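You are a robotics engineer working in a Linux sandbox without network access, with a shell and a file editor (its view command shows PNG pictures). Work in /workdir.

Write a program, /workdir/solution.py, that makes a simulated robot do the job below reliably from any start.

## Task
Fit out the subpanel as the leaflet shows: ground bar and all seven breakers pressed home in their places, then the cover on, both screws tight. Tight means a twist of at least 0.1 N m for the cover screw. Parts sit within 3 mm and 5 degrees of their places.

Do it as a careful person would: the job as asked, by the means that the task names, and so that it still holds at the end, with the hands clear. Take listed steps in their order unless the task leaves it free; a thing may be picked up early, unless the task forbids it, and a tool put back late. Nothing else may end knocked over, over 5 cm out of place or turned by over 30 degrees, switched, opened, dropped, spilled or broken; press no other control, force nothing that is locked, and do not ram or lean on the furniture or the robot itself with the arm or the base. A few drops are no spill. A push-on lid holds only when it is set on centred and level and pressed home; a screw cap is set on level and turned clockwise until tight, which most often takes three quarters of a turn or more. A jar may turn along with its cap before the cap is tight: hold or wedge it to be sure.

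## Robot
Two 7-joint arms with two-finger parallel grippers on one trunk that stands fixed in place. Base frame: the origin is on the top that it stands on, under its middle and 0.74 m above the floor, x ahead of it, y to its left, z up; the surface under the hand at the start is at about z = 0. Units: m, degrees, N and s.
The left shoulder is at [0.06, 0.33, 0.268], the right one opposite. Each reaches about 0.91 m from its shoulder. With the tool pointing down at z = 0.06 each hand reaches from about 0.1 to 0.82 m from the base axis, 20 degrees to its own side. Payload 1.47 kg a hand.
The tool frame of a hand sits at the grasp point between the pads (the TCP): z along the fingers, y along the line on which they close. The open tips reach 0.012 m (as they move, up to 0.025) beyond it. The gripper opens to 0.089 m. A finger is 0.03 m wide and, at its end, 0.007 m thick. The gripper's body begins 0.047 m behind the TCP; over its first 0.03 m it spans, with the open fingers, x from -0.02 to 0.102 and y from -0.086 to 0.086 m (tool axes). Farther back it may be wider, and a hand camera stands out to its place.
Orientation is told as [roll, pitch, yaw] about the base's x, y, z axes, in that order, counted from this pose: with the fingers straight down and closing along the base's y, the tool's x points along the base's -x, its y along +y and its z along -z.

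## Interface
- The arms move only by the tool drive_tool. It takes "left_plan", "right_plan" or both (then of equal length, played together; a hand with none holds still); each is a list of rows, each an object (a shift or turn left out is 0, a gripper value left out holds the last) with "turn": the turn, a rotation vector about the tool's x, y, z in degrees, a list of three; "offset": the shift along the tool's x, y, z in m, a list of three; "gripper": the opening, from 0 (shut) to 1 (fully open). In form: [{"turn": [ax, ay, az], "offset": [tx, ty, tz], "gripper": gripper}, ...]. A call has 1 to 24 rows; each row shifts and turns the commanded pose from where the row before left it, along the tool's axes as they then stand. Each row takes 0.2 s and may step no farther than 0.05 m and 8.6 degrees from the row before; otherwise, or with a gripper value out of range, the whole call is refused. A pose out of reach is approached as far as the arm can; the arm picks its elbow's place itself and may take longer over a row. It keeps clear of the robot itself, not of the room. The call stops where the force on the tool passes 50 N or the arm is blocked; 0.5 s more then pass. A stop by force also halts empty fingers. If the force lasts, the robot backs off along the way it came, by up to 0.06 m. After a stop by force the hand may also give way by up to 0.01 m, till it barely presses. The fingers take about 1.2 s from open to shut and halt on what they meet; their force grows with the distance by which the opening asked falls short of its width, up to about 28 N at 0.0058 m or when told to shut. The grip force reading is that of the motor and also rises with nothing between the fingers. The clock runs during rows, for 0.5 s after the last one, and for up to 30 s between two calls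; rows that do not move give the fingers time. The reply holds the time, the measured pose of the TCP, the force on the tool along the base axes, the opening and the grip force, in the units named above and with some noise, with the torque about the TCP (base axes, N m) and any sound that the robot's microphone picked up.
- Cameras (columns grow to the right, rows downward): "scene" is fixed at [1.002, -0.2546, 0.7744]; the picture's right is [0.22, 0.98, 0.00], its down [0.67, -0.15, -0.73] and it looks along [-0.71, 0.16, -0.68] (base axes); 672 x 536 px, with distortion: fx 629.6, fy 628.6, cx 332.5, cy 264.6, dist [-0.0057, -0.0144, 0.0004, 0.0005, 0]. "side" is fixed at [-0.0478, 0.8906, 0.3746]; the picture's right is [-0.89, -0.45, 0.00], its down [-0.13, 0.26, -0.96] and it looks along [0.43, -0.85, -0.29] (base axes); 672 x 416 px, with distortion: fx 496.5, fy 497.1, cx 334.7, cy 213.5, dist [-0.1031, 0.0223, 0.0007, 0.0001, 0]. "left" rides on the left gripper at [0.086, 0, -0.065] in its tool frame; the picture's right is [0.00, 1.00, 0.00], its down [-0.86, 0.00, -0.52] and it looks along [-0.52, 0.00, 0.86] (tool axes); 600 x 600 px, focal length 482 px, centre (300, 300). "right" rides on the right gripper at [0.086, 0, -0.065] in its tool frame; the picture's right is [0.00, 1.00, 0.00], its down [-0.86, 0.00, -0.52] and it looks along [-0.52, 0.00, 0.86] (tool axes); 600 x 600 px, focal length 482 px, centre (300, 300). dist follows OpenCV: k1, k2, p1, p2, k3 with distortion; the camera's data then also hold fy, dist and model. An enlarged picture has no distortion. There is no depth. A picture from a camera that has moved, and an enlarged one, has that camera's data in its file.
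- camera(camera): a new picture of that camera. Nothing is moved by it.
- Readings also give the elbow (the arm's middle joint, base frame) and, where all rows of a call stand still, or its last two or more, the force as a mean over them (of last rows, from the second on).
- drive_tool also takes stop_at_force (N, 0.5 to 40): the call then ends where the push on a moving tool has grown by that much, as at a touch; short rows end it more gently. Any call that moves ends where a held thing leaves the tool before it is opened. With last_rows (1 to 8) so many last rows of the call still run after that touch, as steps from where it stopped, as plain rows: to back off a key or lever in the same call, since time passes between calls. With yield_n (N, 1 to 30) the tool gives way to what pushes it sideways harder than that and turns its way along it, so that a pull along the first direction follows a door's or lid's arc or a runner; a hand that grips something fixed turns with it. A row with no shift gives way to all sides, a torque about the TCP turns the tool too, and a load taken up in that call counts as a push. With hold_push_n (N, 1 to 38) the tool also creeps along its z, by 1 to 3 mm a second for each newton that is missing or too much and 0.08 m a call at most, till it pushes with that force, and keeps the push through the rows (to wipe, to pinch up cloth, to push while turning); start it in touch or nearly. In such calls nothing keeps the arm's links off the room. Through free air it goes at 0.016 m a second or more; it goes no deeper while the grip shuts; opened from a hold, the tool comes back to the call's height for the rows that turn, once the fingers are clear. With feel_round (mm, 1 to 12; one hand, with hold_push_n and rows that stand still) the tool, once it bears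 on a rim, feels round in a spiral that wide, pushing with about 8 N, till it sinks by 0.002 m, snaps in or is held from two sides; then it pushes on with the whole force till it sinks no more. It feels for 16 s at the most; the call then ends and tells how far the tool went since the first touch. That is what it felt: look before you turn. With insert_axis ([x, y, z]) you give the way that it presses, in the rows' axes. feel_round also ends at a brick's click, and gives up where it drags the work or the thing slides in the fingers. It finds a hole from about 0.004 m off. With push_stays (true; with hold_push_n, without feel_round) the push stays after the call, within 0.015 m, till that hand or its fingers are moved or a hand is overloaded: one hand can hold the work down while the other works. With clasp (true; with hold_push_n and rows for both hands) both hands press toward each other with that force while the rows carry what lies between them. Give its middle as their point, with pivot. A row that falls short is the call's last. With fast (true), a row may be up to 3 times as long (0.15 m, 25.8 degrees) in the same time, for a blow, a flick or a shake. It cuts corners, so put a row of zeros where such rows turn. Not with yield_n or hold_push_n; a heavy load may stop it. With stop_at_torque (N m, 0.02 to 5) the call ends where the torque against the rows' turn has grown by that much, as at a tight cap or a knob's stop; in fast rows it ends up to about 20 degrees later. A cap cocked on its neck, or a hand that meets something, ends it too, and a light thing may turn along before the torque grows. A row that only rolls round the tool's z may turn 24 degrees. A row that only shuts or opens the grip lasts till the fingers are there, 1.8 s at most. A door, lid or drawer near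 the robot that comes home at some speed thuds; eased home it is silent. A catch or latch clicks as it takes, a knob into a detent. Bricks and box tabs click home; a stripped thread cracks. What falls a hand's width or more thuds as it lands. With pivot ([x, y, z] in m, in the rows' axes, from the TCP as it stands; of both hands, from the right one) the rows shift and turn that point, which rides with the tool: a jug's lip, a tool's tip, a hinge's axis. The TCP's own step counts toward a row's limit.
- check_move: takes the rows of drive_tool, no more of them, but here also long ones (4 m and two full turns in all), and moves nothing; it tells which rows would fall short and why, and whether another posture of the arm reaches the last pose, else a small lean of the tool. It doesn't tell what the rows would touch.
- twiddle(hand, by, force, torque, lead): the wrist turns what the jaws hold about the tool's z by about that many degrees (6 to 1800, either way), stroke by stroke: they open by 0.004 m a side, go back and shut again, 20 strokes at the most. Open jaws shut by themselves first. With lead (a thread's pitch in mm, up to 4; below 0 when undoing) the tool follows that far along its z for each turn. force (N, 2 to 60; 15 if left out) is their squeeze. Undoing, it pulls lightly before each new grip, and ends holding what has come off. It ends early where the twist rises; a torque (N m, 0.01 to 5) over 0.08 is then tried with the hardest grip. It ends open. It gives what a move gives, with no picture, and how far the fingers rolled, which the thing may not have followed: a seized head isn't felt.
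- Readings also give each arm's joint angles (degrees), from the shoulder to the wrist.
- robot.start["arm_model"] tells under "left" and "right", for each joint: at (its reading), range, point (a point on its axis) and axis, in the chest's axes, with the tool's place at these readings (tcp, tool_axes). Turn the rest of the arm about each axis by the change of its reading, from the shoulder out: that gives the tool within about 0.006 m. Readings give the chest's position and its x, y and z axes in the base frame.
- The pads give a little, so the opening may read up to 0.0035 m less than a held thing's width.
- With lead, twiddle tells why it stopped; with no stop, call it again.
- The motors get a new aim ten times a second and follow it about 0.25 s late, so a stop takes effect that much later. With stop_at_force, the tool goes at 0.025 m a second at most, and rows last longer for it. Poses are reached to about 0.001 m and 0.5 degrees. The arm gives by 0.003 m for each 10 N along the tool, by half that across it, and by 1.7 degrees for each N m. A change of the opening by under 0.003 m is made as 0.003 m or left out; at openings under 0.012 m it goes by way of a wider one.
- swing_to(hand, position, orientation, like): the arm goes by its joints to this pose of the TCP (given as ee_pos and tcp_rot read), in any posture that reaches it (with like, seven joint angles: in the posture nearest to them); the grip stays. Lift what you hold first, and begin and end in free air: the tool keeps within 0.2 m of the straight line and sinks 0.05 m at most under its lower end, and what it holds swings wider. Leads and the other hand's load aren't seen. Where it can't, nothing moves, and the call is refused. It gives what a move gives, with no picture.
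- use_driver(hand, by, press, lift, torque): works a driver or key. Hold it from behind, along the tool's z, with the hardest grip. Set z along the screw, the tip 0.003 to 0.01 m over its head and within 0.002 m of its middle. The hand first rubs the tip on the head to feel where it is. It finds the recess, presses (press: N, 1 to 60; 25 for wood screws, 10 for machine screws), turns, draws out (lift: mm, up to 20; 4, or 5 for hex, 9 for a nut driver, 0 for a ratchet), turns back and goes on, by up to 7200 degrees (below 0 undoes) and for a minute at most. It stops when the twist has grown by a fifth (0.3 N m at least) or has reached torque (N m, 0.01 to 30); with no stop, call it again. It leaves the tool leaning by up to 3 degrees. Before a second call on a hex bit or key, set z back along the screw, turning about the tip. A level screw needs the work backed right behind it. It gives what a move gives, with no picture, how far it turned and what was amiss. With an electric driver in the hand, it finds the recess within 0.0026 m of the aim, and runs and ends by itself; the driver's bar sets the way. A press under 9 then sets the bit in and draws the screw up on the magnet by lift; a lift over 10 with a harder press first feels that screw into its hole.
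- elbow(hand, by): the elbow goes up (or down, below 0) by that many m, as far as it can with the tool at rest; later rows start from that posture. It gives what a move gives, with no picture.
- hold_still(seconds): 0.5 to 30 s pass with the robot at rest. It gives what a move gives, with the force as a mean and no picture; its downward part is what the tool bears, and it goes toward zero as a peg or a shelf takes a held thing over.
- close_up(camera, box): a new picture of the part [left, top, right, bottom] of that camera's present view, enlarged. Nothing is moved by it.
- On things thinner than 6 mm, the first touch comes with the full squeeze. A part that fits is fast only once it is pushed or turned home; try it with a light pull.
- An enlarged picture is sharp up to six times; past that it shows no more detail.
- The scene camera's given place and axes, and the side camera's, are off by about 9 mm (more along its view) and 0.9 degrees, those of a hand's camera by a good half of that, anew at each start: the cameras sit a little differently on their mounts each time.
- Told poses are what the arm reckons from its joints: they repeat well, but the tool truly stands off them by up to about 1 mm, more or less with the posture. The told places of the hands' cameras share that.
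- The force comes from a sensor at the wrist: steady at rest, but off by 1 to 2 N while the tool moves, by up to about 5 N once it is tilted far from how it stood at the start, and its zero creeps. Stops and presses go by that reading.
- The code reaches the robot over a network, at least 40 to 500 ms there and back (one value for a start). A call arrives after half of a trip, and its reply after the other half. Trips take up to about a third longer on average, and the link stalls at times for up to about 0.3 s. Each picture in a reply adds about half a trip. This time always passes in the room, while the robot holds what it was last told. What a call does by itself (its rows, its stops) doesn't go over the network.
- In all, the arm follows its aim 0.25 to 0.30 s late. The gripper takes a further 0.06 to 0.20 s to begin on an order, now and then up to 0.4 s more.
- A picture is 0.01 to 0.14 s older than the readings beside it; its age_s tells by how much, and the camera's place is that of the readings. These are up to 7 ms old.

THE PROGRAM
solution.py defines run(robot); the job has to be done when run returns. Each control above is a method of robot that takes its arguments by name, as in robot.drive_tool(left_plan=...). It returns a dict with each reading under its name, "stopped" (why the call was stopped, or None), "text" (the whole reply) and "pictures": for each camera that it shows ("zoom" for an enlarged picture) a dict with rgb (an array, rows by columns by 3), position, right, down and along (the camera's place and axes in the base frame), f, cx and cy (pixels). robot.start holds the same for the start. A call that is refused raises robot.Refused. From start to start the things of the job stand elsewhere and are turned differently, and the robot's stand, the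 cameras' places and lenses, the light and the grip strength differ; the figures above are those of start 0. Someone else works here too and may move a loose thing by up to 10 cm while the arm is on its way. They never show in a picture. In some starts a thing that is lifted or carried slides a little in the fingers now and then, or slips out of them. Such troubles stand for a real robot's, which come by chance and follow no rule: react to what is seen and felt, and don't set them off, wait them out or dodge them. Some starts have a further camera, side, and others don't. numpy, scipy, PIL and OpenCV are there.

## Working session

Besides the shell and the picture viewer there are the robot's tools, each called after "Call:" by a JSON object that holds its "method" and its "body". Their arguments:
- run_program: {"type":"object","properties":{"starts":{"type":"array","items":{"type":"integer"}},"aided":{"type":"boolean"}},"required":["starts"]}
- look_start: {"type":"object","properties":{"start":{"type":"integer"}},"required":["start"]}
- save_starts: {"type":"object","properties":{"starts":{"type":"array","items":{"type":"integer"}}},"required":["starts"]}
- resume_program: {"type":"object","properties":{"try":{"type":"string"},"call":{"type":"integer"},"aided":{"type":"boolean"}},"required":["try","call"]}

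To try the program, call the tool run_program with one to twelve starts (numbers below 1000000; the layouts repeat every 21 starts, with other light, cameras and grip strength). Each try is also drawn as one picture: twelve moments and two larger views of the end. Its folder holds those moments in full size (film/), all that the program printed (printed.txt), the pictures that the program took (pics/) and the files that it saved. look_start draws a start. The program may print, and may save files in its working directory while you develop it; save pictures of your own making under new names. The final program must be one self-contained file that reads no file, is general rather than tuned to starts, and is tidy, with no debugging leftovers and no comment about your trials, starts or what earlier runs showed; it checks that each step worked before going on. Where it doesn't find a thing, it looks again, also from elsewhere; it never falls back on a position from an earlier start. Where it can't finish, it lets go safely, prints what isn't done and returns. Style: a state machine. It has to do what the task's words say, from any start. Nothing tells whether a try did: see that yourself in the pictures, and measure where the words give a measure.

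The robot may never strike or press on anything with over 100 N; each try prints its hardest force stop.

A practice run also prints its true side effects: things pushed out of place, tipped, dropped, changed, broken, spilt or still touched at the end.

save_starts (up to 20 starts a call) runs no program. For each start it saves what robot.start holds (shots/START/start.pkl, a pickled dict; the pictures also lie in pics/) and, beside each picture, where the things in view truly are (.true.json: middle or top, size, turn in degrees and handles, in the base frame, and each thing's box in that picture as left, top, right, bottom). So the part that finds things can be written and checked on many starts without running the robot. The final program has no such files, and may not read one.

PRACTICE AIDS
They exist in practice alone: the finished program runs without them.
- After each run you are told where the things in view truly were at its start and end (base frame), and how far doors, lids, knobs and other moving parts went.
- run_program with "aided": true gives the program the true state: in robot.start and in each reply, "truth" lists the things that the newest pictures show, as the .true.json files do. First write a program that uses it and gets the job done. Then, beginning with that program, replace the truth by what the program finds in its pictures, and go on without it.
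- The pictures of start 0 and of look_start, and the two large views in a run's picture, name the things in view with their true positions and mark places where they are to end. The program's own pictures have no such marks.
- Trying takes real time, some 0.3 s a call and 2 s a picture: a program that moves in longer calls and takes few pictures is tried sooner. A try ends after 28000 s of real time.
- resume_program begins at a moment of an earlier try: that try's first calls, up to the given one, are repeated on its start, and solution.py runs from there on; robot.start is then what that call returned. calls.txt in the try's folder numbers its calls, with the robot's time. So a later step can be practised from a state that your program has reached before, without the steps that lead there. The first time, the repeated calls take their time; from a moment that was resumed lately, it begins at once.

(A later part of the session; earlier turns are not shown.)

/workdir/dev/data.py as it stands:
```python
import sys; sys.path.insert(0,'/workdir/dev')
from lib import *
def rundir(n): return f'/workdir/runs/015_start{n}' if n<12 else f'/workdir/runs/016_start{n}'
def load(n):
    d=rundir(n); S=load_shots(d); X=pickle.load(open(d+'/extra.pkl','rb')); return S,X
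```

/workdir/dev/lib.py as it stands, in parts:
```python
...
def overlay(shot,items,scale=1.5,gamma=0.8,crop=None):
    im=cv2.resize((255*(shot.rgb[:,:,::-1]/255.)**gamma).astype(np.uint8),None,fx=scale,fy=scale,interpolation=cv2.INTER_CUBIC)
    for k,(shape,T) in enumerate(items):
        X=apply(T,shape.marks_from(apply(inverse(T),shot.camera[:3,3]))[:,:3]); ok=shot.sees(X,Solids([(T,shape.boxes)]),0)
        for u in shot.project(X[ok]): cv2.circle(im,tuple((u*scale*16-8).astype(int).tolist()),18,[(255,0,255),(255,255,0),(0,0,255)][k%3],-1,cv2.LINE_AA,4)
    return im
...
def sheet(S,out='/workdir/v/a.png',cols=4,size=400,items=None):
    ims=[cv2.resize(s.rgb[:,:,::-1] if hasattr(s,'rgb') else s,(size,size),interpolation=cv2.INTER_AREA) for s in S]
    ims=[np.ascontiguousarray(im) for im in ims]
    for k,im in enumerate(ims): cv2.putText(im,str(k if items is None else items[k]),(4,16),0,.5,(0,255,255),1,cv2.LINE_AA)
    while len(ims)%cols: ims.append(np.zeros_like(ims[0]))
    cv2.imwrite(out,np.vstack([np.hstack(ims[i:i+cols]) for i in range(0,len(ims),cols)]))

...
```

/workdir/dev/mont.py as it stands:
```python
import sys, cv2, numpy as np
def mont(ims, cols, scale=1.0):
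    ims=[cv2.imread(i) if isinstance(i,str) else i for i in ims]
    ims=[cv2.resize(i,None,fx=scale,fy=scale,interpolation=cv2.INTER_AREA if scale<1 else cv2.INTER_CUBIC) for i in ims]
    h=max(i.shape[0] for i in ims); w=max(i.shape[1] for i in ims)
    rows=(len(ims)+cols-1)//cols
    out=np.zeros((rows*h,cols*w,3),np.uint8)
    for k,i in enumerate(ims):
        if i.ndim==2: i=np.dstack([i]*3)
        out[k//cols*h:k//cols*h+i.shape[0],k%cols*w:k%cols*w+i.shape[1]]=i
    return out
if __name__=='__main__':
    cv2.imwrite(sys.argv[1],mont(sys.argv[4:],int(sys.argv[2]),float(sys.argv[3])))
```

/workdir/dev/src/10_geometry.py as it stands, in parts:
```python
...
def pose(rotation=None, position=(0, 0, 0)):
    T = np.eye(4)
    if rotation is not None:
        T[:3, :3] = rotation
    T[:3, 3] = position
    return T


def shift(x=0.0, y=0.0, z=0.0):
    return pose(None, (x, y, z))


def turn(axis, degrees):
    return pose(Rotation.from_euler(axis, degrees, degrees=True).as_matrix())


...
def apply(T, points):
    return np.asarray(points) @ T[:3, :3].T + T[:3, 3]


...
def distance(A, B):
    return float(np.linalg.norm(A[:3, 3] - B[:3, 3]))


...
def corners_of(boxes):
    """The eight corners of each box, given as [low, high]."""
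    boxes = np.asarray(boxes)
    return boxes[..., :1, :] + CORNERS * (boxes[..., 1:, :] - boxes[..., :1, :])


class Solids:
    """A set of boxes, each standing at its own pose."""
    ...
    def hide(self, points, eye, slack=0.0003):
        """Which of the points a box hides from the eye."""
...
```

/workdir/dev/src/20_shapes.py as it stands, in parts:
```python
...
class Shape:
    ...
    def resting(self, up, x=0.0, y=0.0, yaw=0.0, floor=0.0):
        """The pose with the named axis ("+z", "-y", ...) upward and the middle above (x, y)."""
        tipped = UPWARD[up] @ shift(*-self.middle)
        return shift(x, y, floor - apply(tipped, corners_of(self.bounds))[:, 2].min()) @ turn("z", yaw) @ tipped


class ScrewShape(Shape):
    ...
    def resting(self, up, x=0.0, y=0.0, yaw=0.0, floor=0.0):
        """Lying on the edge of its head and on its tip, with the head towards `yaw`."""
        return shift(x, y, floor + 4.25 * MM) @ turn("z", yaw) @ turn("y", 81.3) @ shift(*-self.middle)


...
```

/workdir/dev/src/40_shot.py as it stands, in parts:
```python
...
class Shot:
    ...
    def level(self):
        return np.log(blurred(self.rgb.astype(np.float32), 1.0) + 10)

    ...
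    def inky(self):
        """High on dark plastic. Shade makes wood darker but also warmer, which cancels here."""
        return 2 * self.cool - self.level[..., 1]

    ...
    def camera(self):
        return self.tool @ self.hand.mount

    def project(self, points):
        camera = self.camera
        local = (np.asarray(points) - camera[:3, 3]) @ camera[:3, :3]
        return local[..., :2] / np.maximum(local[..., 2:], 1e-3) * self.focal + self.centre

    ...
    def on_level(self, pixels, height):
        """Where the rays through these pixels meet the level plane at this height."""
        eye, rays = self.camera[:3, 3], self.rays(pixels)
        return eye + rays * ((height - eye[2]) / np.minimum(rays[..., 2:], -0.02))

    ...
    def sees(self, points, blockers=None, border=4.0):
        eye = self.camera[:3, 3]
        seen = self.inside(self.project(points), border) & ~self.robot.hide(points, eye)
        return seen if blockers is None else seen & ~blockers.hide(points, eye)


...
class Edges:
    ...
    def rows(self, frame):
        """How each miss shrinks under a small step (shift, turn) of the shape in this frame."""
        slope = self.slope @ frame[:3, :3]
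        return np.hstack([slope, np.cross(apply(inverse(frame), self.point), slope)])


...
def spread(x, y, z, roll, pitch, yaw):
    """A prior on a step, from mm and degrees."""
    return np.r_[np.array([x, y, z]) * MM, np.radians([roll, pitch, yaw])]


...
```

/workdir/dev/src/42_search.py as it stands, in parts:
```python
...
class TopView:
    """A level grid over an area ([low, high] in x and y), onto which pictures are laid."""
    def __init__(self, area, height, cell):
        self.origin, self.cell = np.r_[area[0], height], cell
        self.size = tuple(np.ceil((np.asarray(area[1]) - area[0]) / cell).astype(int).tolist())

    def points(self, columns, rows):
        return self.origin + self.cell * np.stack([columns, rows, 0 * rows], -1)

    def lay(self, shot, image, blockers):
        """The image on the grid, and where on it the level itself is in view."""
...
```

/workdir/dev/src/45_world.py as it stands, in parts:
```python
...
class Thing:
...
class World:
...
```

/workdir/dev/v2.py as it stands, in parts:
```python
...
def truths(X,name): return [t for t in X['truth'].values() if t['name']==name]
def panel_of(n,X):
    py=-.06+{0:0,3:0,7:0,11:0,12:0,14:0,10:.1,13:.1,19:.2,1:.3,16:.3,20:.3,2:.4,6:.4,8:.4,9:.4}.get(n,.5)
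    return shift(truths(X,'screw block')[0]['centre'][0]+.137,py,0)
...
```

View /workdir/v/a.png

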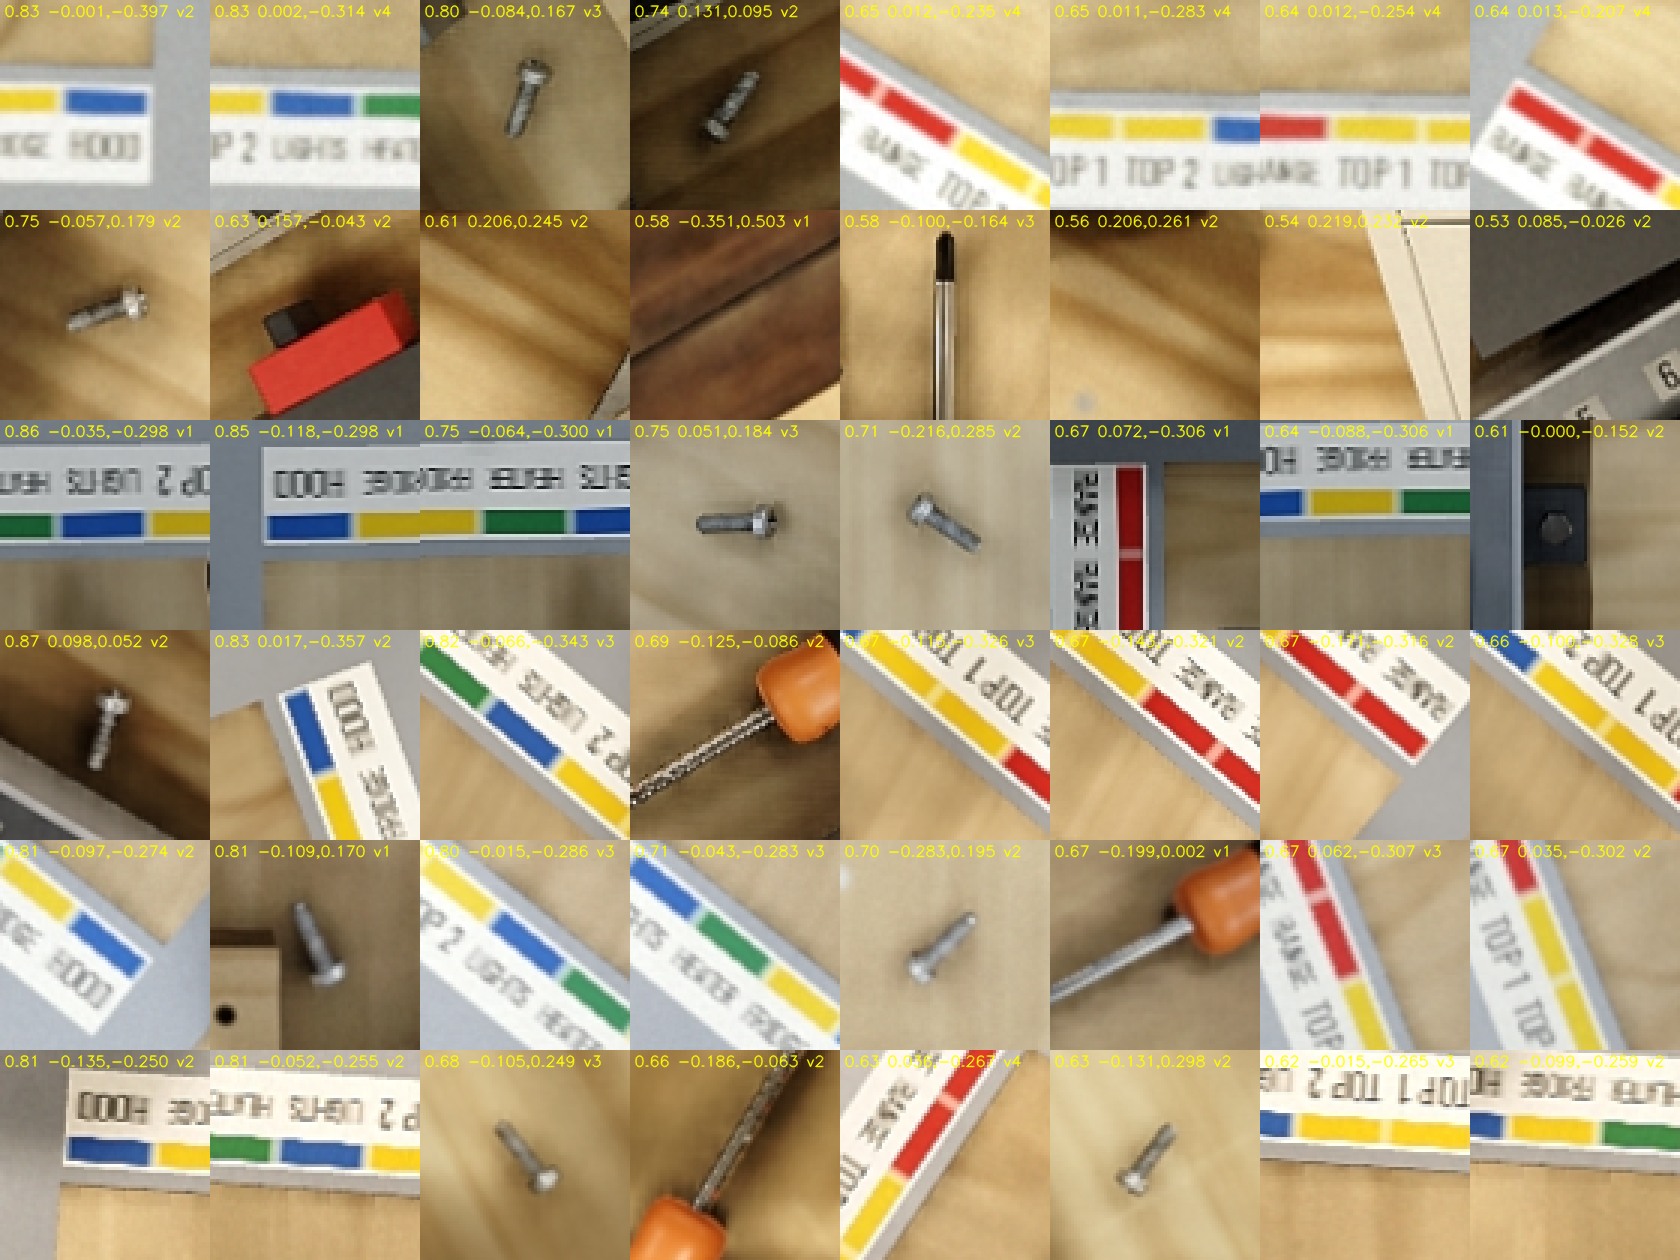

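```bash
cd /workdir/dev && cat > v4.py <<'E'
from v2 import *
KN={'red double breaker':'red','yellow breaker':'yellow','blue breaker':'blue','green breaker':'green'}
TP={}; rows=[]
for n in range(21):
    S,X=load(n); TP[n]=[]
    for s,(tag,tg) in zip(S,X['tags']):
        if tag not in KN: continue
        k=KN[tag]; sh=SHAPES[k]; best=[]
        for t in truths(X,tag):
            if np.hypot(*(np.array(t['centre'][:2])-tg[:2]))>.11: continue
            for up in(['+y','-y'] if t['tilt']>45 else ['+z']):
                for yw in(0,90,180,270):
                    T,share=fit(sh,sh.resting(up,*t['centre'][:2],t['yaw']+yw),[s],spread(3,3,.05,.02,.02,2),radii=(6,4,2.5,2)); best.append((share,T,up,yw))
        best.sort(key=lambda a:-a[0]); share,T,up,yw=best[0]; TP[n].append((k,T,share))
        rows.append((n,k,up,yw,round(share,2),round(best[1][0],2)))
pickle.dump(TP,open('tp.pkl','wb'))
sh=np.array([r[4] for r in rows]); d=np.array([r[4]-r[5] for r in rows]); print(np.percentile(sh,[0,5,25,50,95]),np.percentile(d,[0,5,25,50,95]))
print([r for r in rows if r[4]<.6 or r[4]-r[5]<.03])
import collections; print(collections.Counter((r[2],r[3]) for r in rows))
st={k:[] for k in KN.values()}; bd=[]
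for n in range(21):
    S,X=load(n)
    for s,(tag,tg) in zip(S,X['tags']):
        if tag=='calib': continue
        w=np.percentile(s.inky,25)
        for k,T,share in TP[n]:
            sh=SHAPES[k]; up=np.argmax(np.abs(T[2,:3])); 
            for b,out in((sh.boxes[1],st[k]),(sh.boxes[0],bd)):
                p=b.mean(0); p[up]=b[int(T[2,up]>0),up]
                if up==2: p[0]=.003 if out is not bd else .025; p[1]=.008
                p=apply(T,p[None])
                if s.sees(p,Solids([(T2,SHAPES[k2].boxes) for k2,T2,_ in TP[n] if T2 is not T]),10)[0]:
                    u=s.project(p)[0].astype(int); l=s.level[u[1],u[0]]; out.append((l[0]-l[1],l[1]-l[2],l[2]-l[0],s.inky[u[1],u[0]]-w,np.exp(l[1])-10))
for k,v in list(st.items())+[('body',bd)]:
    v=np.array(v); print(k,len(v)); 
    for nm,c in zip(('R-G','G-B','B-R','inky','G'),v.T): print('   ',nm,np.percentile(c,[5,10,15,25,50,75,85,90,95]))
E
python v4.py
```

```text
[0.15 0.27 0.89 0.94 0.98] [0.   0.02 0.1  0.13 0.23]
[(0, 'red', '-y', 180, 0.33, 0.32), (1, 'red', '-y', 180, 0.3, 0.26), (3, 'green', '+y', 0, 0.84, 0.83), (3, 'red', '+y', 270, 0.2, 0.18), (4, 'red', '+y', 0, 0.32, 0.3), (5, 'red', '-y', 180, 0.29, 0.27), (6, 'red', '-y', 180, 0.23, 0.21), (7, 'red', '+y', 0, 0.31, 0.24), (8, 'blue', '-y', 180, 0.97, 0.97), (8, 'red', '-y', 180, 0.28, 0.26), (9, 'red', '-y', 90, 0.15, 0.12), (10, 'yellow', '-y', 180, 0.98, 0.96), (10, 'red', '+y', 0, 0.26, 0.25), (11, 'red', '-y', 180, 0.27, 0.16), (12, 'red', '+y', 0, 0.24, 0.24), (13, 'red', '-y', 180, 0.31, 0.25), (14, 'red', '-y', 180, 0.33, 0.33), (15, 'red', '+y', 90, 0.2, 0.16), (16, 'red', '+y', 0, 0.4, 0.34), (18, 'red', '+y', 0, 0.16, 0.15)]
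Counter({('-y', 180): 130, ('+y', 0): 11, ('+z', 90): 3, ('+y', 270): 1, ('-y', 90): 1, ('+y', 90): 1})
red 84
    R-G [0.72 0.83 0.88 0.96 1.11 1.35 1.57 1.67 1.81]
    G-B [0.03 0.06 0.07 0.1  0.17 0.21 0.23 0.24 0.27]
    B-R [-1.98 -1.87 -1.82 -1.57 -1.27 -1.07 -0.96 -0.91 -0.78]
    inky [-1.2  -1.15 -1.09 -1.   -0.76 -0.6  -0.49 -0.4  -0.23]
    G [13.08 18.18 24.44 40.87 55.15 70.68 82.88 88.27 95.85]
yellow 272
    R-G [0.07 0.08 0.09 0.1  0.14 0.19 0.22 0.24 0.27]
    G-B [0.74 0.8  0.89 1.03 1.32 1.71 1.9  1.98 2.1 ]
    B-R [-2.34 -2.21 -2.11 -1.88 -1.43 -1.14 -0.99 -0.89 -0.83]
    inky [-3.69 -3.45 -3.29 -2.98 -2.21 -1.64 -1.39 -1.26 -1.14]
    G [127.7  142.05 158.17 173.93 197.09 216.41 223.41 228.06 236.44]
blue 180
    R-G [-0.71 -0.65 -0.62 -0.57 -0.46 -0.37 -0.33 -0.29 -0.23]
    G-B [-0.77 -0.72 -0.67 -0.55 -0.46 -0.42 -0.39 -0.36 -0.31]
    B-R [0.53 0.66 0.72 0.78 0.92 1.13 1.27 1.34 1.48]
    inky [2.24 2.38 2.54 2.76 3.14 3.72 4.46 4.75 5.02]
    G [ 39.93  46.01  54.51  79.27 103.21 118.05 127.95 134.61 142.72]
green 103
    R-G [-1.04 -0.95 -0.9  -0.78 -0.64 -0.51 -0.45 -0.43 -0.35]
    G-B [0.25 0.29 0.31 0.35 0.46 0.59 0.67 0.71 0.76]
    B-R [-0.01  0.03  0.05  0.1   0.18  0.27  0.29  0.31  0.36]
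    inky [1.04 1.1  1.14 1.23 1.42 1.62 1.9  2.04 2.2 ]
    G [ 67.92  79.14  95.49 106.45 133.36 153.61 159.63 167.43 172.67]
body 640
    R-G [-0.07 -0.04 -0.03 -0.01  0.03  0.07  0.08  0.1   0.12]
    G-B [-0.08 -0.05 -0.02  0.    0.03  0.08  0.11  0.12  0.13]
    B-R [-0.24 -0.21 -0.19 -0.15 -0.08  0.01  0.04  0.09  0.12]
    inky [1.18 1.23 1.29 1.4  1.62 1.96 2.29 2.44 2.6 ]
    G [ 15.    20.29  25.    38.25  61.23  80.43  92.    98.26 107.4 ]
```

```bash
cd /workdir/dev && cat > v5.py <<'E'
from v2 import *
ims=[]
for n in [2,8,12,13,17,19]:
    S,X=load(n)
    for s,(tag,tg) in zip(S,X['tags']):
        if tag!='red double breaker': continue
        t=truths(X,tag)[0]; sh=SHAPES['red']; T=sh.resting('-y',*t['centre'][:2],t['yaw']+180); print(t)
        ims.append(overlay(s,[(sh,T)])[100:800,100:800])
sheet(ims,cols=3,size=600)
E
python v5.py
```

```text
{'name': 'red double breaker', 'centre': [0.46, 0.496, 0.027], 'size': [0.053, 0.074, 0.07], 'yaw': -4.0, 'tilt': 90, 'foot_top_z': [0.0, 0.053]}
{'name': 'red double breaker', 'centre': [0.376, 0.705, 0.027], 'size': [0.053, 0.074, 0.07], 'yaw': -103.0, 'tilt': 90, 'foot_top_z': [0.0, 0.053]}
{'name': 'red double breaker', 'centre': [0.464, 0.146, 0.027], 'size': [0.053, 0.074, 0.07], 'yaw': 125.0, 'tilt': 90, 'foot_top_z': [0.0, 0.053]}
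{'name': 'red double breaker', 'centre': [0.603, 0.334, 0.027], 'size': [0.053, 0.074, 0.07], 'yaw': 0.0, 'tilt': 90, 'foot_top_z': [0.0, 0.053]}
{'name': 'red double breaker', 'centre': [0.51, 0.697, 0.027], 'size': [0.053, 0.074, 0.07], 'yaw': -174.0, 'tilt': 90, 'foot_top_z': [0.0, 0.053]}
{'name': 'red double breaker', 'centre': [0.463, 0.225, 0.027], 'size': [0.053, 0.074, 0.07], 'yaw': 93.0, 'tilt': 90, 'foot_top_z': [0.0, 0.053]}
```

View /workdir/v/a.png

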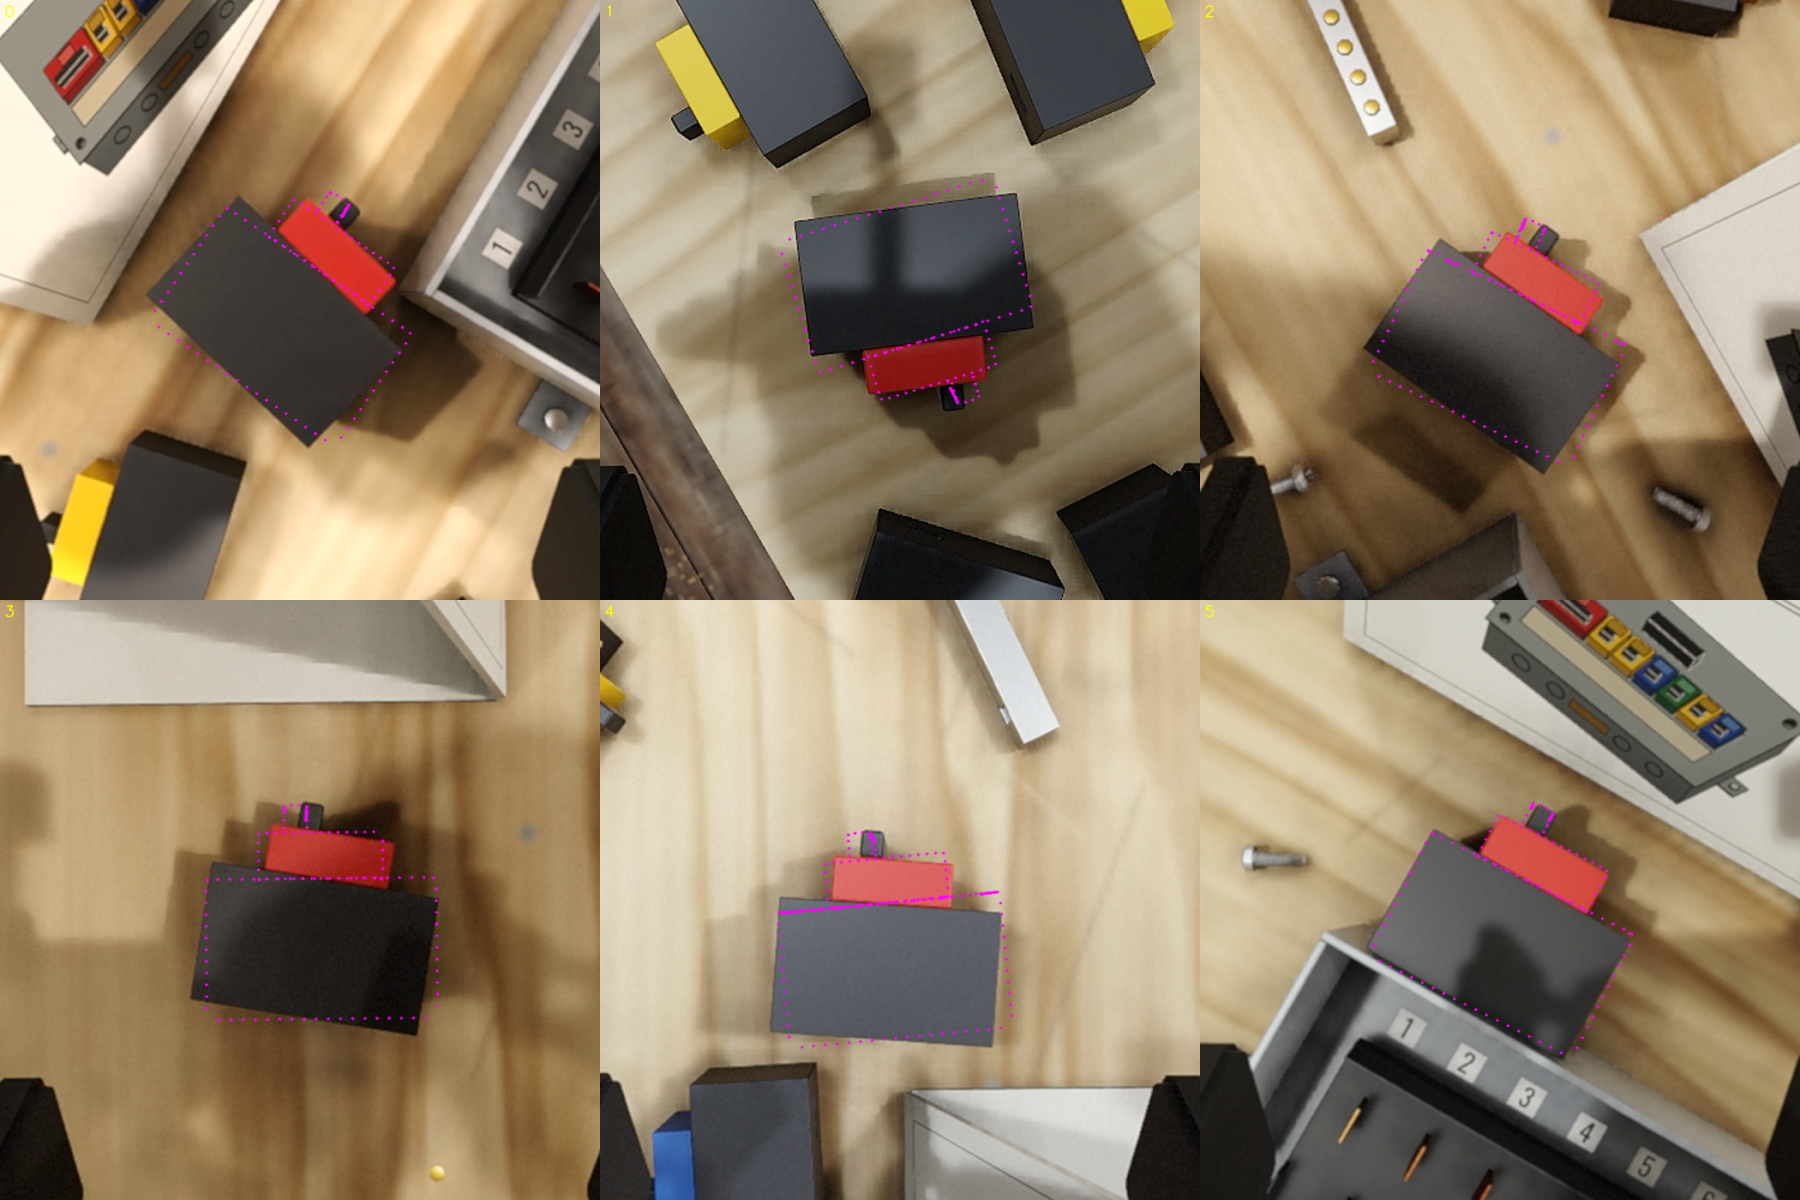

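```bash
cd /workdir && cat >> dev/src/42_search.py <<'E'


def ramp(value, width):
    return np.clip(value / width, -1, 1)


def breaker_evidence(shot, colour):
    """For each pixel, from -1 to 1: is it a breaker's dark body, and is it a cap of this colour?"""
    red, green, blue = np.moveaxis(shot.level, -1, 0)
    tests = {"red": (red - green - 0.55, 0.5 - green + blue), "yellow": (2 * green - red - blue - 0.45, red - green + 0.1),
             "blue": (blue - red - 0.38, blue - green - 0.12), "green": (green - red - 0.22, green - blue - 0.1)}
    cap = ramp(np.minimum(*tests[colour]), 0.1)
    body = ramp(shot.inky - np.percentile(shot.inky[::4, ::4], 25) - 0.75, 0.35)
    return np.dstack([np.minimum(body, -cap), cap])


def silhouette(shape, T, shot, view, origin, size):
    """Where a breaker's dark parts and its cap would show on a patch of the grid."""
    mask = np.zeros((size, size, 2), np.float32)
    corners = shot.on_level(shot.project(apply(T, corners_of(shape.boxes))), view.origin[2])
    corners = np.round(16 * ((corners - view.origin)[..., :2] / view.cell - origin)).astype(np.int32)
    eye_height = (shot.camera[:3, 3] - T[:3, 3]) @ T[:3, 2]
    for k in np.argsort(-np.abs(np.clip(eye_height, *shape.boxes[:, :, 2].T) - eye_height)):
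        cv2.fillConvexPoly(mask, cv2.convexHull(corners[k]), (0, 1) if k == 1 else (1, 0), shift=4)
    return mask


def agreement(colour, T, shots, blockers):
    """From -1 to 1: how well the pictures' colours bear out a breaker at this pose."""
    shape = SHAPES[colour]
    middle = apply(T, shape.middle)
    view = TopView(middle[:2] + [[-0.07], [0.07]], middle[2], 1 * MM)
    total, area = np.zeros(2), np.zeros(2)
    for shot in shots:
        laid, seen = view.lay(shot, breaker_evidence(shot, colour), blockers)
        mask = silhouette(shape, T, shot, view, 0, len(laid))[:, :laid.shape[1]] * seen[..., None]
        total += (mask * laid).sum((0, 1))
        area += mask.sum((0, 1))
    return total / np.maximum(area, 300)


def rough_breakers(colour, cap, shot, blockers, count=3):
    """The resting poses that best explain the colours round a cap seen at this place."""
    shape, size, slack = SHAPES[colour], 72, 6
    view = TopView(cap[:2] + [[-0.0839], [0.0839]], cap[2], 2 * MM)
    laid, seen = view.lay(shot, breaker_evidence(shot, colour), blockers)
    laid = laid * seen[..., None] * np.float32((1, 3))
    found = []
    for up, yaws in (("-y", 360), ("+z", 180), ("+x", 360)):
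        lies = []
        for yaw in range(0, yaws, 10):
            T = shape.resting(up, yaw=yaw)
            centre = apply(T, shape.boxes[1].mean(0))
            T = shift(*shot.on_level(shot.project(cap), centre[2]) - centre) @ T
            scores = cv2.matchTemplate(laid, silhouette(shape, T, shot, view, slack, size), cv2.TM_CCORR)
            _, score, _, place = cv2.minMaxLoc(scores)
            lies.append((score, shift(*(np.array(place) - slack) * view.cell) @ T))
        found += [lie for k, lie in enumerate(lies) if lie[0] >= max(lies[k - 1][0], lies[(k + 1) % len(lies)][0])]
    return [T for _, T in sorted(found, key=lambda lie: -lie[0])[:count]]


def right_way_round(colour, T, shots, blockers):
    """A breaker's outline is the same both ways round but for its toggle."""
    return max((T, T @ turn("z", 180)), key=lambda T: agreement(colour, T, shots, blockers).sum())


def find_breakers(colour, shots, area, others):
    """The poses of the breakers of this colour that rest in the area."""
    shape, blockers = SHAPES[colour], Solids(others)
    view = TopView(area, 0.025, 2 * MM)
    caps = []
    for shot in shots:
        laid, seen = view.lay(shot, breaker_evidence(shot, colour)[..., 1], blockers)
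        _, _, stats, centres = cv2.connectedComponentsWithStats(np.uint8(seen & (laid > 0)))
        caps += [(view.points(*centre), shot) for cells, centre in zip(stats[1:, 4], centres[1:]) if 60 < cells < 1500]
    found = []
    for cap, shot in sorted(caps, key=lambda c: np.linalg.norm(c[1].project(c[0]) - c[1].size / 2)):
        if Solids([(T, shape.boxes) for T in found]).hide(shot.on_level(shot.project(cap[None]), 0), shot.camera[:3, 3])[0]:
            continue
        witnesses = [s for s in shots if s.sees(cap[None], blockers)[0]]
        fits = [fit(shape, T, witnesses, others=others, radii=(6, 4, 3, 2)) for T in rough_breakers(colour, cap, shot, blockers)]
        T, share = max(fits, key=lambda result: result[1])
        colours = agreement(colour, T, witnesses, blockers)
        LOG.append((colour,cap,T,share,colours))
        if share > 0.5 and colours.min() > 0.3:
            found.append(right_way_round(colour, T, witnesses, blockers))
    return found
LOG=[]
E
cat > dev/v6.py <<'E'
from v2 import *
import lib
KN={'red':'red double breaker','yellow':'yellow breaker','blue':'blue breaker','green':'green breaker'}
def setup(n):
    S,X=load(n); P=panel_of(n,X); cal={s.hand.name for s,t in zip(S,X['tags']) if t[0]=='calib'}
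    sv=[s for s,t in zip(S,X['tags']) if t[0]=='survey' and s.hand.name in cal]
    W=World([Arm(h,X['start']).shoulder for h in('left','right')]); W.panel=Thing('panel',P)
    l=truths(X,'subpanel leaflet')[0]; W.leaflet=Thing('leaflet',shift(*l['centre'][:2])@turn('z',l['yaw']+90)@shift(x=-.0965)@turn('y',LEAFLET_LEAN))
    return S,X,sv,W,np.array([[-.02,P[1,3]-.47],[.7,P[1,3]+.52]])
if __name__=='__main__':
  good=[];bad=[];OUT={}
  for n in map(int,sys.argv[1:]) if sys.argv[1:] else range(21):
    S,X,sv,W,area=setup(n); t0=time.process_time(); line=f'{n:2d}'; OUT[n]=[]
    for k in KN:
        LOG.clear(); f=find_breakers(k,sv,area,W.blockers()); tr=np.array([t['centre'] for t in truths(X,KN[k])])
        err=lambda T: np.linalg.norm(tr-apply(T,SHAPES[k].middle),axis=1).min()*1000
        line+=f' |{k[0]} '+' '.join(f"{err(T):.0f}{'XYZ'[np.abs(T[2,:3]).argmax()] if T[2,np.abs(T[2,:3]).argmax()]>0 else 'xyz'[np.abs(T[2,:3]).argmax()]}" for T in f)
        if len(f)!=dict(red=1,yellow=3,blue=2,green=1)[k]: line+=' MISSING'
        OUT[n]+=[(k,T) for T in f]
        for _,cap,T,sh,c in LOG: (good if err(T)<5 else bad).append((n,k,round(sh,2),*c.round(2).tolist(),round(err(T))))
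    print(line,round(time.process_time()-t0,1),flush=True)
  pickle.dump(OUT,open('tp.pkl','wb'))
  print(np.percentile([g[2:5] for g in good],[0,2,10,50],axis=0)); print(sorted(good,key=lambda g:min(g[2:5]))[:8]); print(len(bad),sorted(bad,key=lambda g:-min(g[2:5]))[:10])
E
cd dev && python v6.py
```

```text
Traceback (most recent call last):
  File "/workdir/dev/v6.py", line 15, in <module>
    LOG.clear(); f=find_breakers(k,sv,area,W.blockers()); tr=np.array([t['centre'] for t in truths(X,KN[k])])
                   ~~~~~~~~~~~~~^^^^^^^^^^^^^^^^^^^^^^^^
  File "/workdir/dev/src/42_search.py", line 157, in find_breakers
    colours = agreement(colour, T, witnesses, blockers)
  File "/workdir/dev/src/42_search.py", line 110, in agreement
    mask = silhouette(shape, T, shot, view, 0, len(laid))[:, :laid.shape[1]] * seen[..., None]
           ~~~~~~~~~~~~~~~~~~~~~~~~~~~~~~~~~~~~~~~~~~~~~~~~~~~~~~~~~~~~~~~~~~^~~~~~~~~~~~~~~~~
ValueError: operands could not be broadcast together with shapes (140,140,2) (140,141,1) 
```

```bash
cd /workdir && python - <<'E'
p='dev/src/42_search.py'; s=open(p).read()
s=s.replace("tuple(np.ceil((np.asarray(area[1]) - area[0]) / cell).astype(int).tolist())","tuple(np.round((np.asarray(area[1]) - area[0]) / cell).astype(int).tolist())")
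s=s.replace("[[-0.0839], [0.0839]]","[[-0.084], [0.084]]").replace("[:, :laid.shape[1]]","")
s=s.replace("def breaker_evidence","@functools.lru_cache(maxsize=16)\ndef breaker_evidence")
open(p,'w').write(s)
E
cd dev && python v6.py
```

```text
 0 |r 1y |y 1Z 1y 1y |b 1y MISSING |g 1y 5.5
 1 |r 1y |y 1y 1y 1y |b 1y 1y |g 1y 4.6
 2 |r 1y |y 1y 1y 1y |b 1y 1y |g 1y 3.7
 3 |r 1y |y 1y 1y 1y |b 1y 1y |g 1y 5.5
 4 |r 1y |y 1y 1y 1y |b 1y 1Z |g 1y 5.3
 5 |r 1y |y 1y 1Z 1y |b 1y 1y |g 2y 5.3
 6 |r 1y |y 1y 1y 2y |b 1y 1y |g 1y 3.7
 7 |r 1y |y 1y 1y 1y |b 1y 1y |g 1y 5.1
 8 |r 1y |y 1y 2y 1y |b 1y 1y |g 1y 3.2
 9 |r 1y |y 1y 1y MISSING |b 1y 1y |g 1y 3.4
10 |r 1y |y 1y 1y 1y |b 1y 1y |g 1Y 5.2
11 |r 1y |y 1y 1y MISSING |b 1y 1Y |g 1y 5.8
12 |r 1y |y 1y 1y 1y |b 1y 1y |g  MISSING 4.8
13 |r 1y |y 1y 1y 1y |b 1y 1y |g 1Y 6.2
14 |r 1y |y 1y 1y MISSING |b 1y 1y |g 1y 5.8
15 |r 1y |y 1y 1y 2y |b 2y 1y |g 2y 5.4
16 |r 1y |y 1y 1y 1y |b 1Y 1y |g 1y 4.7
17 |r 2y |y 1y 1y 2y |b 1y 1y |g 1y 4.3
18 |r 1Y |y 1y 1y 1y |b 1y 1y |g 1y 4.8
19 |r 1y |y 2y 1y 1y |b 1y 1y |g 1y 5.0
20 |r 1y |y 1y 1y 1y |b 1y 1y |g 1y 4.9
[[ 0.45 -0.06 -0.31]
 [ 0.6   0.52  0.16]
 [ 0.78  0.73  0.61]
 [ 0.91  0.83  0.82]]
[(12, 'green', 0.58, 0.58, -0.31, 2), (0, 'blue', 0.45, -0.06, -0.2, 2), (11, 'yellow', 0.64, 0.25, 0.15, 1), (9, 'yellow', 0.94, 0.76, 0.16, 1), (14, 'yellow', 0.64, 0.17, 0.26, 2), (9, 'yellow', 0.93, 0.65, 0.38, 1), (2, 'blue', 0.87, 0.79, 0.53, 1), (2, 'blue', 0.75, 0.79, 0.53, 1)]
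135 [(5, 'red', 0.45, -0.16, -0.04, 756), (7, 'yellow', 0.36, -0.18, -0.15, 529), (0, 'red', 0.32, -0.23, 0.26, 623), (6, 'yellow', 0.34, 0.14, -0.26, 492), (2, 'yellow', 0.34, 0.13, -0.32, 528), (20, 'yellow', 0.38, -0.06, -0.34, 437), (11, 'yellow', 0.32, -0.02, -0.35, 538), (7, 'yellow', 0.39, -0.21, -0.38, 529), (18, 'red', 0.36, 0.45, -0.38, 828), (4, 'red', 0.22, -0.21, -0.4, 825)]
```

```bash
cd /workdir/dev && sed -i 's/if share > 0.5 and colours.min() > 0.3:/if share + colours.min() \/ 2 > 0.62:/' src/42_search.py && cat > v7.py <<'E'
from v6 import *
OUT=pickle.load(open('tp.pkl','rb')); ims=[];lab=[];M=[]
for n in range(21):
    S,X,sv,W,area=setup(n)
    for k,T in OUT[n]:
        c=[s for s,(tag,tg) in zip(S,X['tags']) if tag==KN[k] and np.linalg.norm(apply(T,SHAPES[k].middle)-tg)<.03]
        if not c: continue
        oth=W.blockers()+[(T2,SHAPES[k2].boxes) for k2,T2 in OUT[n] if T2 is not T]
        T1,sh=fit(SHAPES[k],T,c[:1],others=oth); B=Solids(oth)
        a=[agreement(k,t,c[:1],B) for t in(T1,T1@turn('z',180))]; m=a[0].sum()-a[1].sum(); M.append((m,sh,distance(T,T1)*1000,*a[0]))
        if m<.02 or T[2,1]>.5 or sh<.7:
            u=c[0].project(apply(T1,SHAPES[k].middle))*1.5; im=overlay(c[0],[(SHAPES[k],T1)]); ims.append(cv2.getRectSubPix(im,(420,420),tuple(u))); lab.append(f'{n} m{m:.3f} s{sh:.2f} {T[2,1]:.0f}')
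print(np.percentile(M,[0,2,10,50,90,100],axis=0)); sheet(ims,cols=5,size=350,items=lab)
E
python v7.py
```

```text
[[-0.2   0.7   0.02  0.59  0.65]
 [-0.04  0.75  0.16  0.8   0.79]
 [ 0.02  0.86  0.26  0.87  0.85]
 [ 0.03  0.95  0.66  0.91  0.94]
 [ 0.04  0.97  1.29  0.94  0.98]
 [ 0.4   0.99  1.68  0.97  1.  ]]
```

View /workdir/v/a.png

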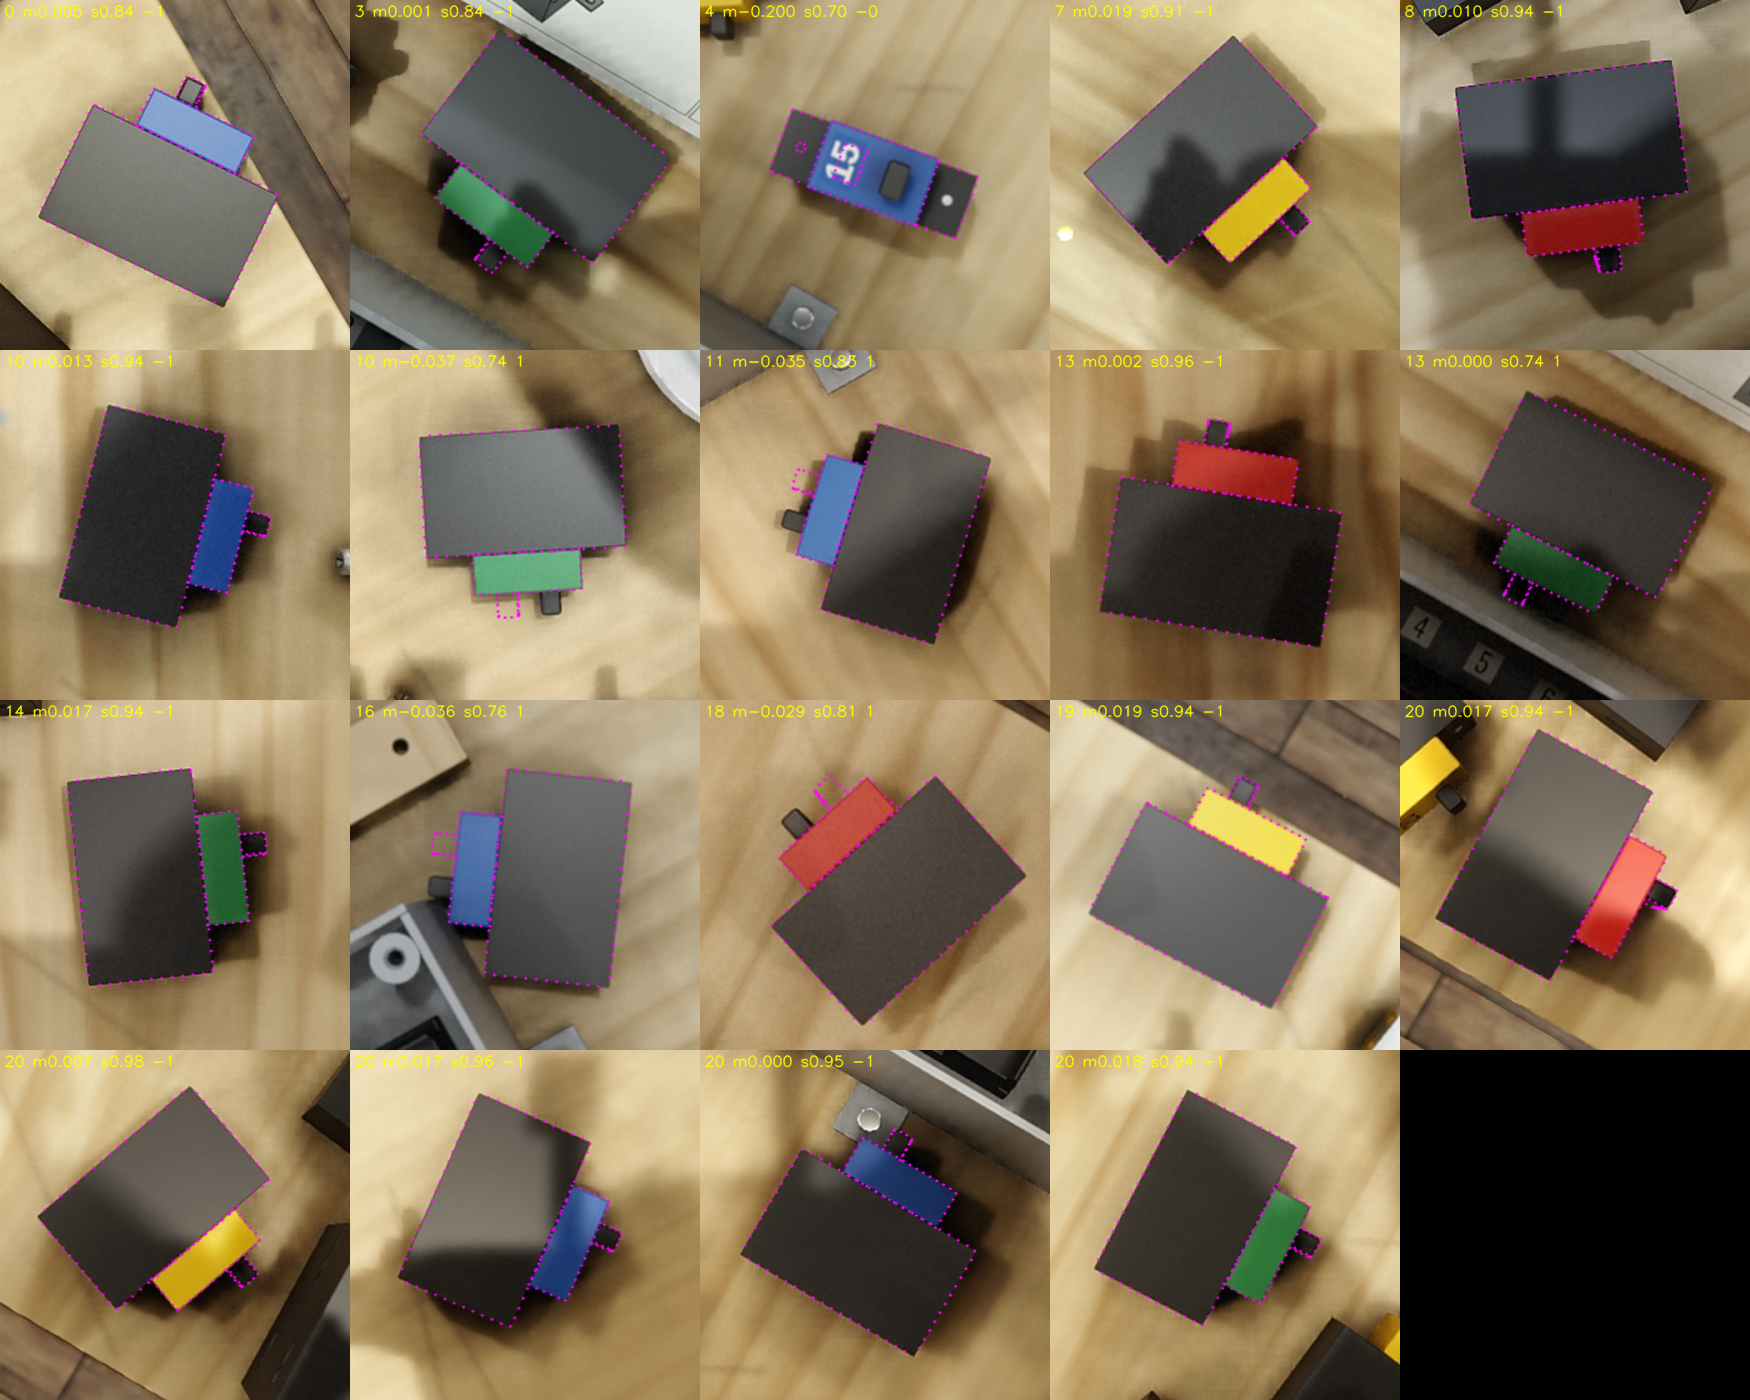

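```bash
cd /workdir/dev && cat > v8.py <<'E'
from v6 import *
ims=[];lab=[]
for n in [0,1,2,3,6,8,10,11,12,14,17,18]:
    S,X,sv,W,area=setup(n); t=truths(X,'ground bar')[0]; p=np.array(t['centre']); d=np.array([np.cos(np.radians(t['yaw'])),np.sin(np.radians(t['yaw'])),0])
    c=[s for s,(tag,tg) in zip(S,X['tags']) if tag=='ground bar']
    def side(s): v=s.camera[:3,3]-p; return abs(v@np.cross(d,(0,0,1)))/np.linalg.norm(v)**2
    o=sorted([s for s in S if s.sees(np.array([p+.05*d,p-.05*d]),Solids(W.blockers())).all()],key=lambda s:-side(s))
    for s in c[:1]+o[:1]:
        u=s.project(p); r=int(.075*s.focal/np.linalg.norm(s.camera[:3,3]-p)); ims.append(cv2.resize(cv2.getRectSubPix(s.rgb[:,:,::-1].copy(),(2*r,2*r),tuple(u)),(320,320),interpolation=cv2.INTER_CUBIC)); lab.append(f"{n} {t['tilt']} {t['size']}")
sheet(ims,cols=6,size=320,items=lab)
E
python v8.py
```

```text
(no output)
```

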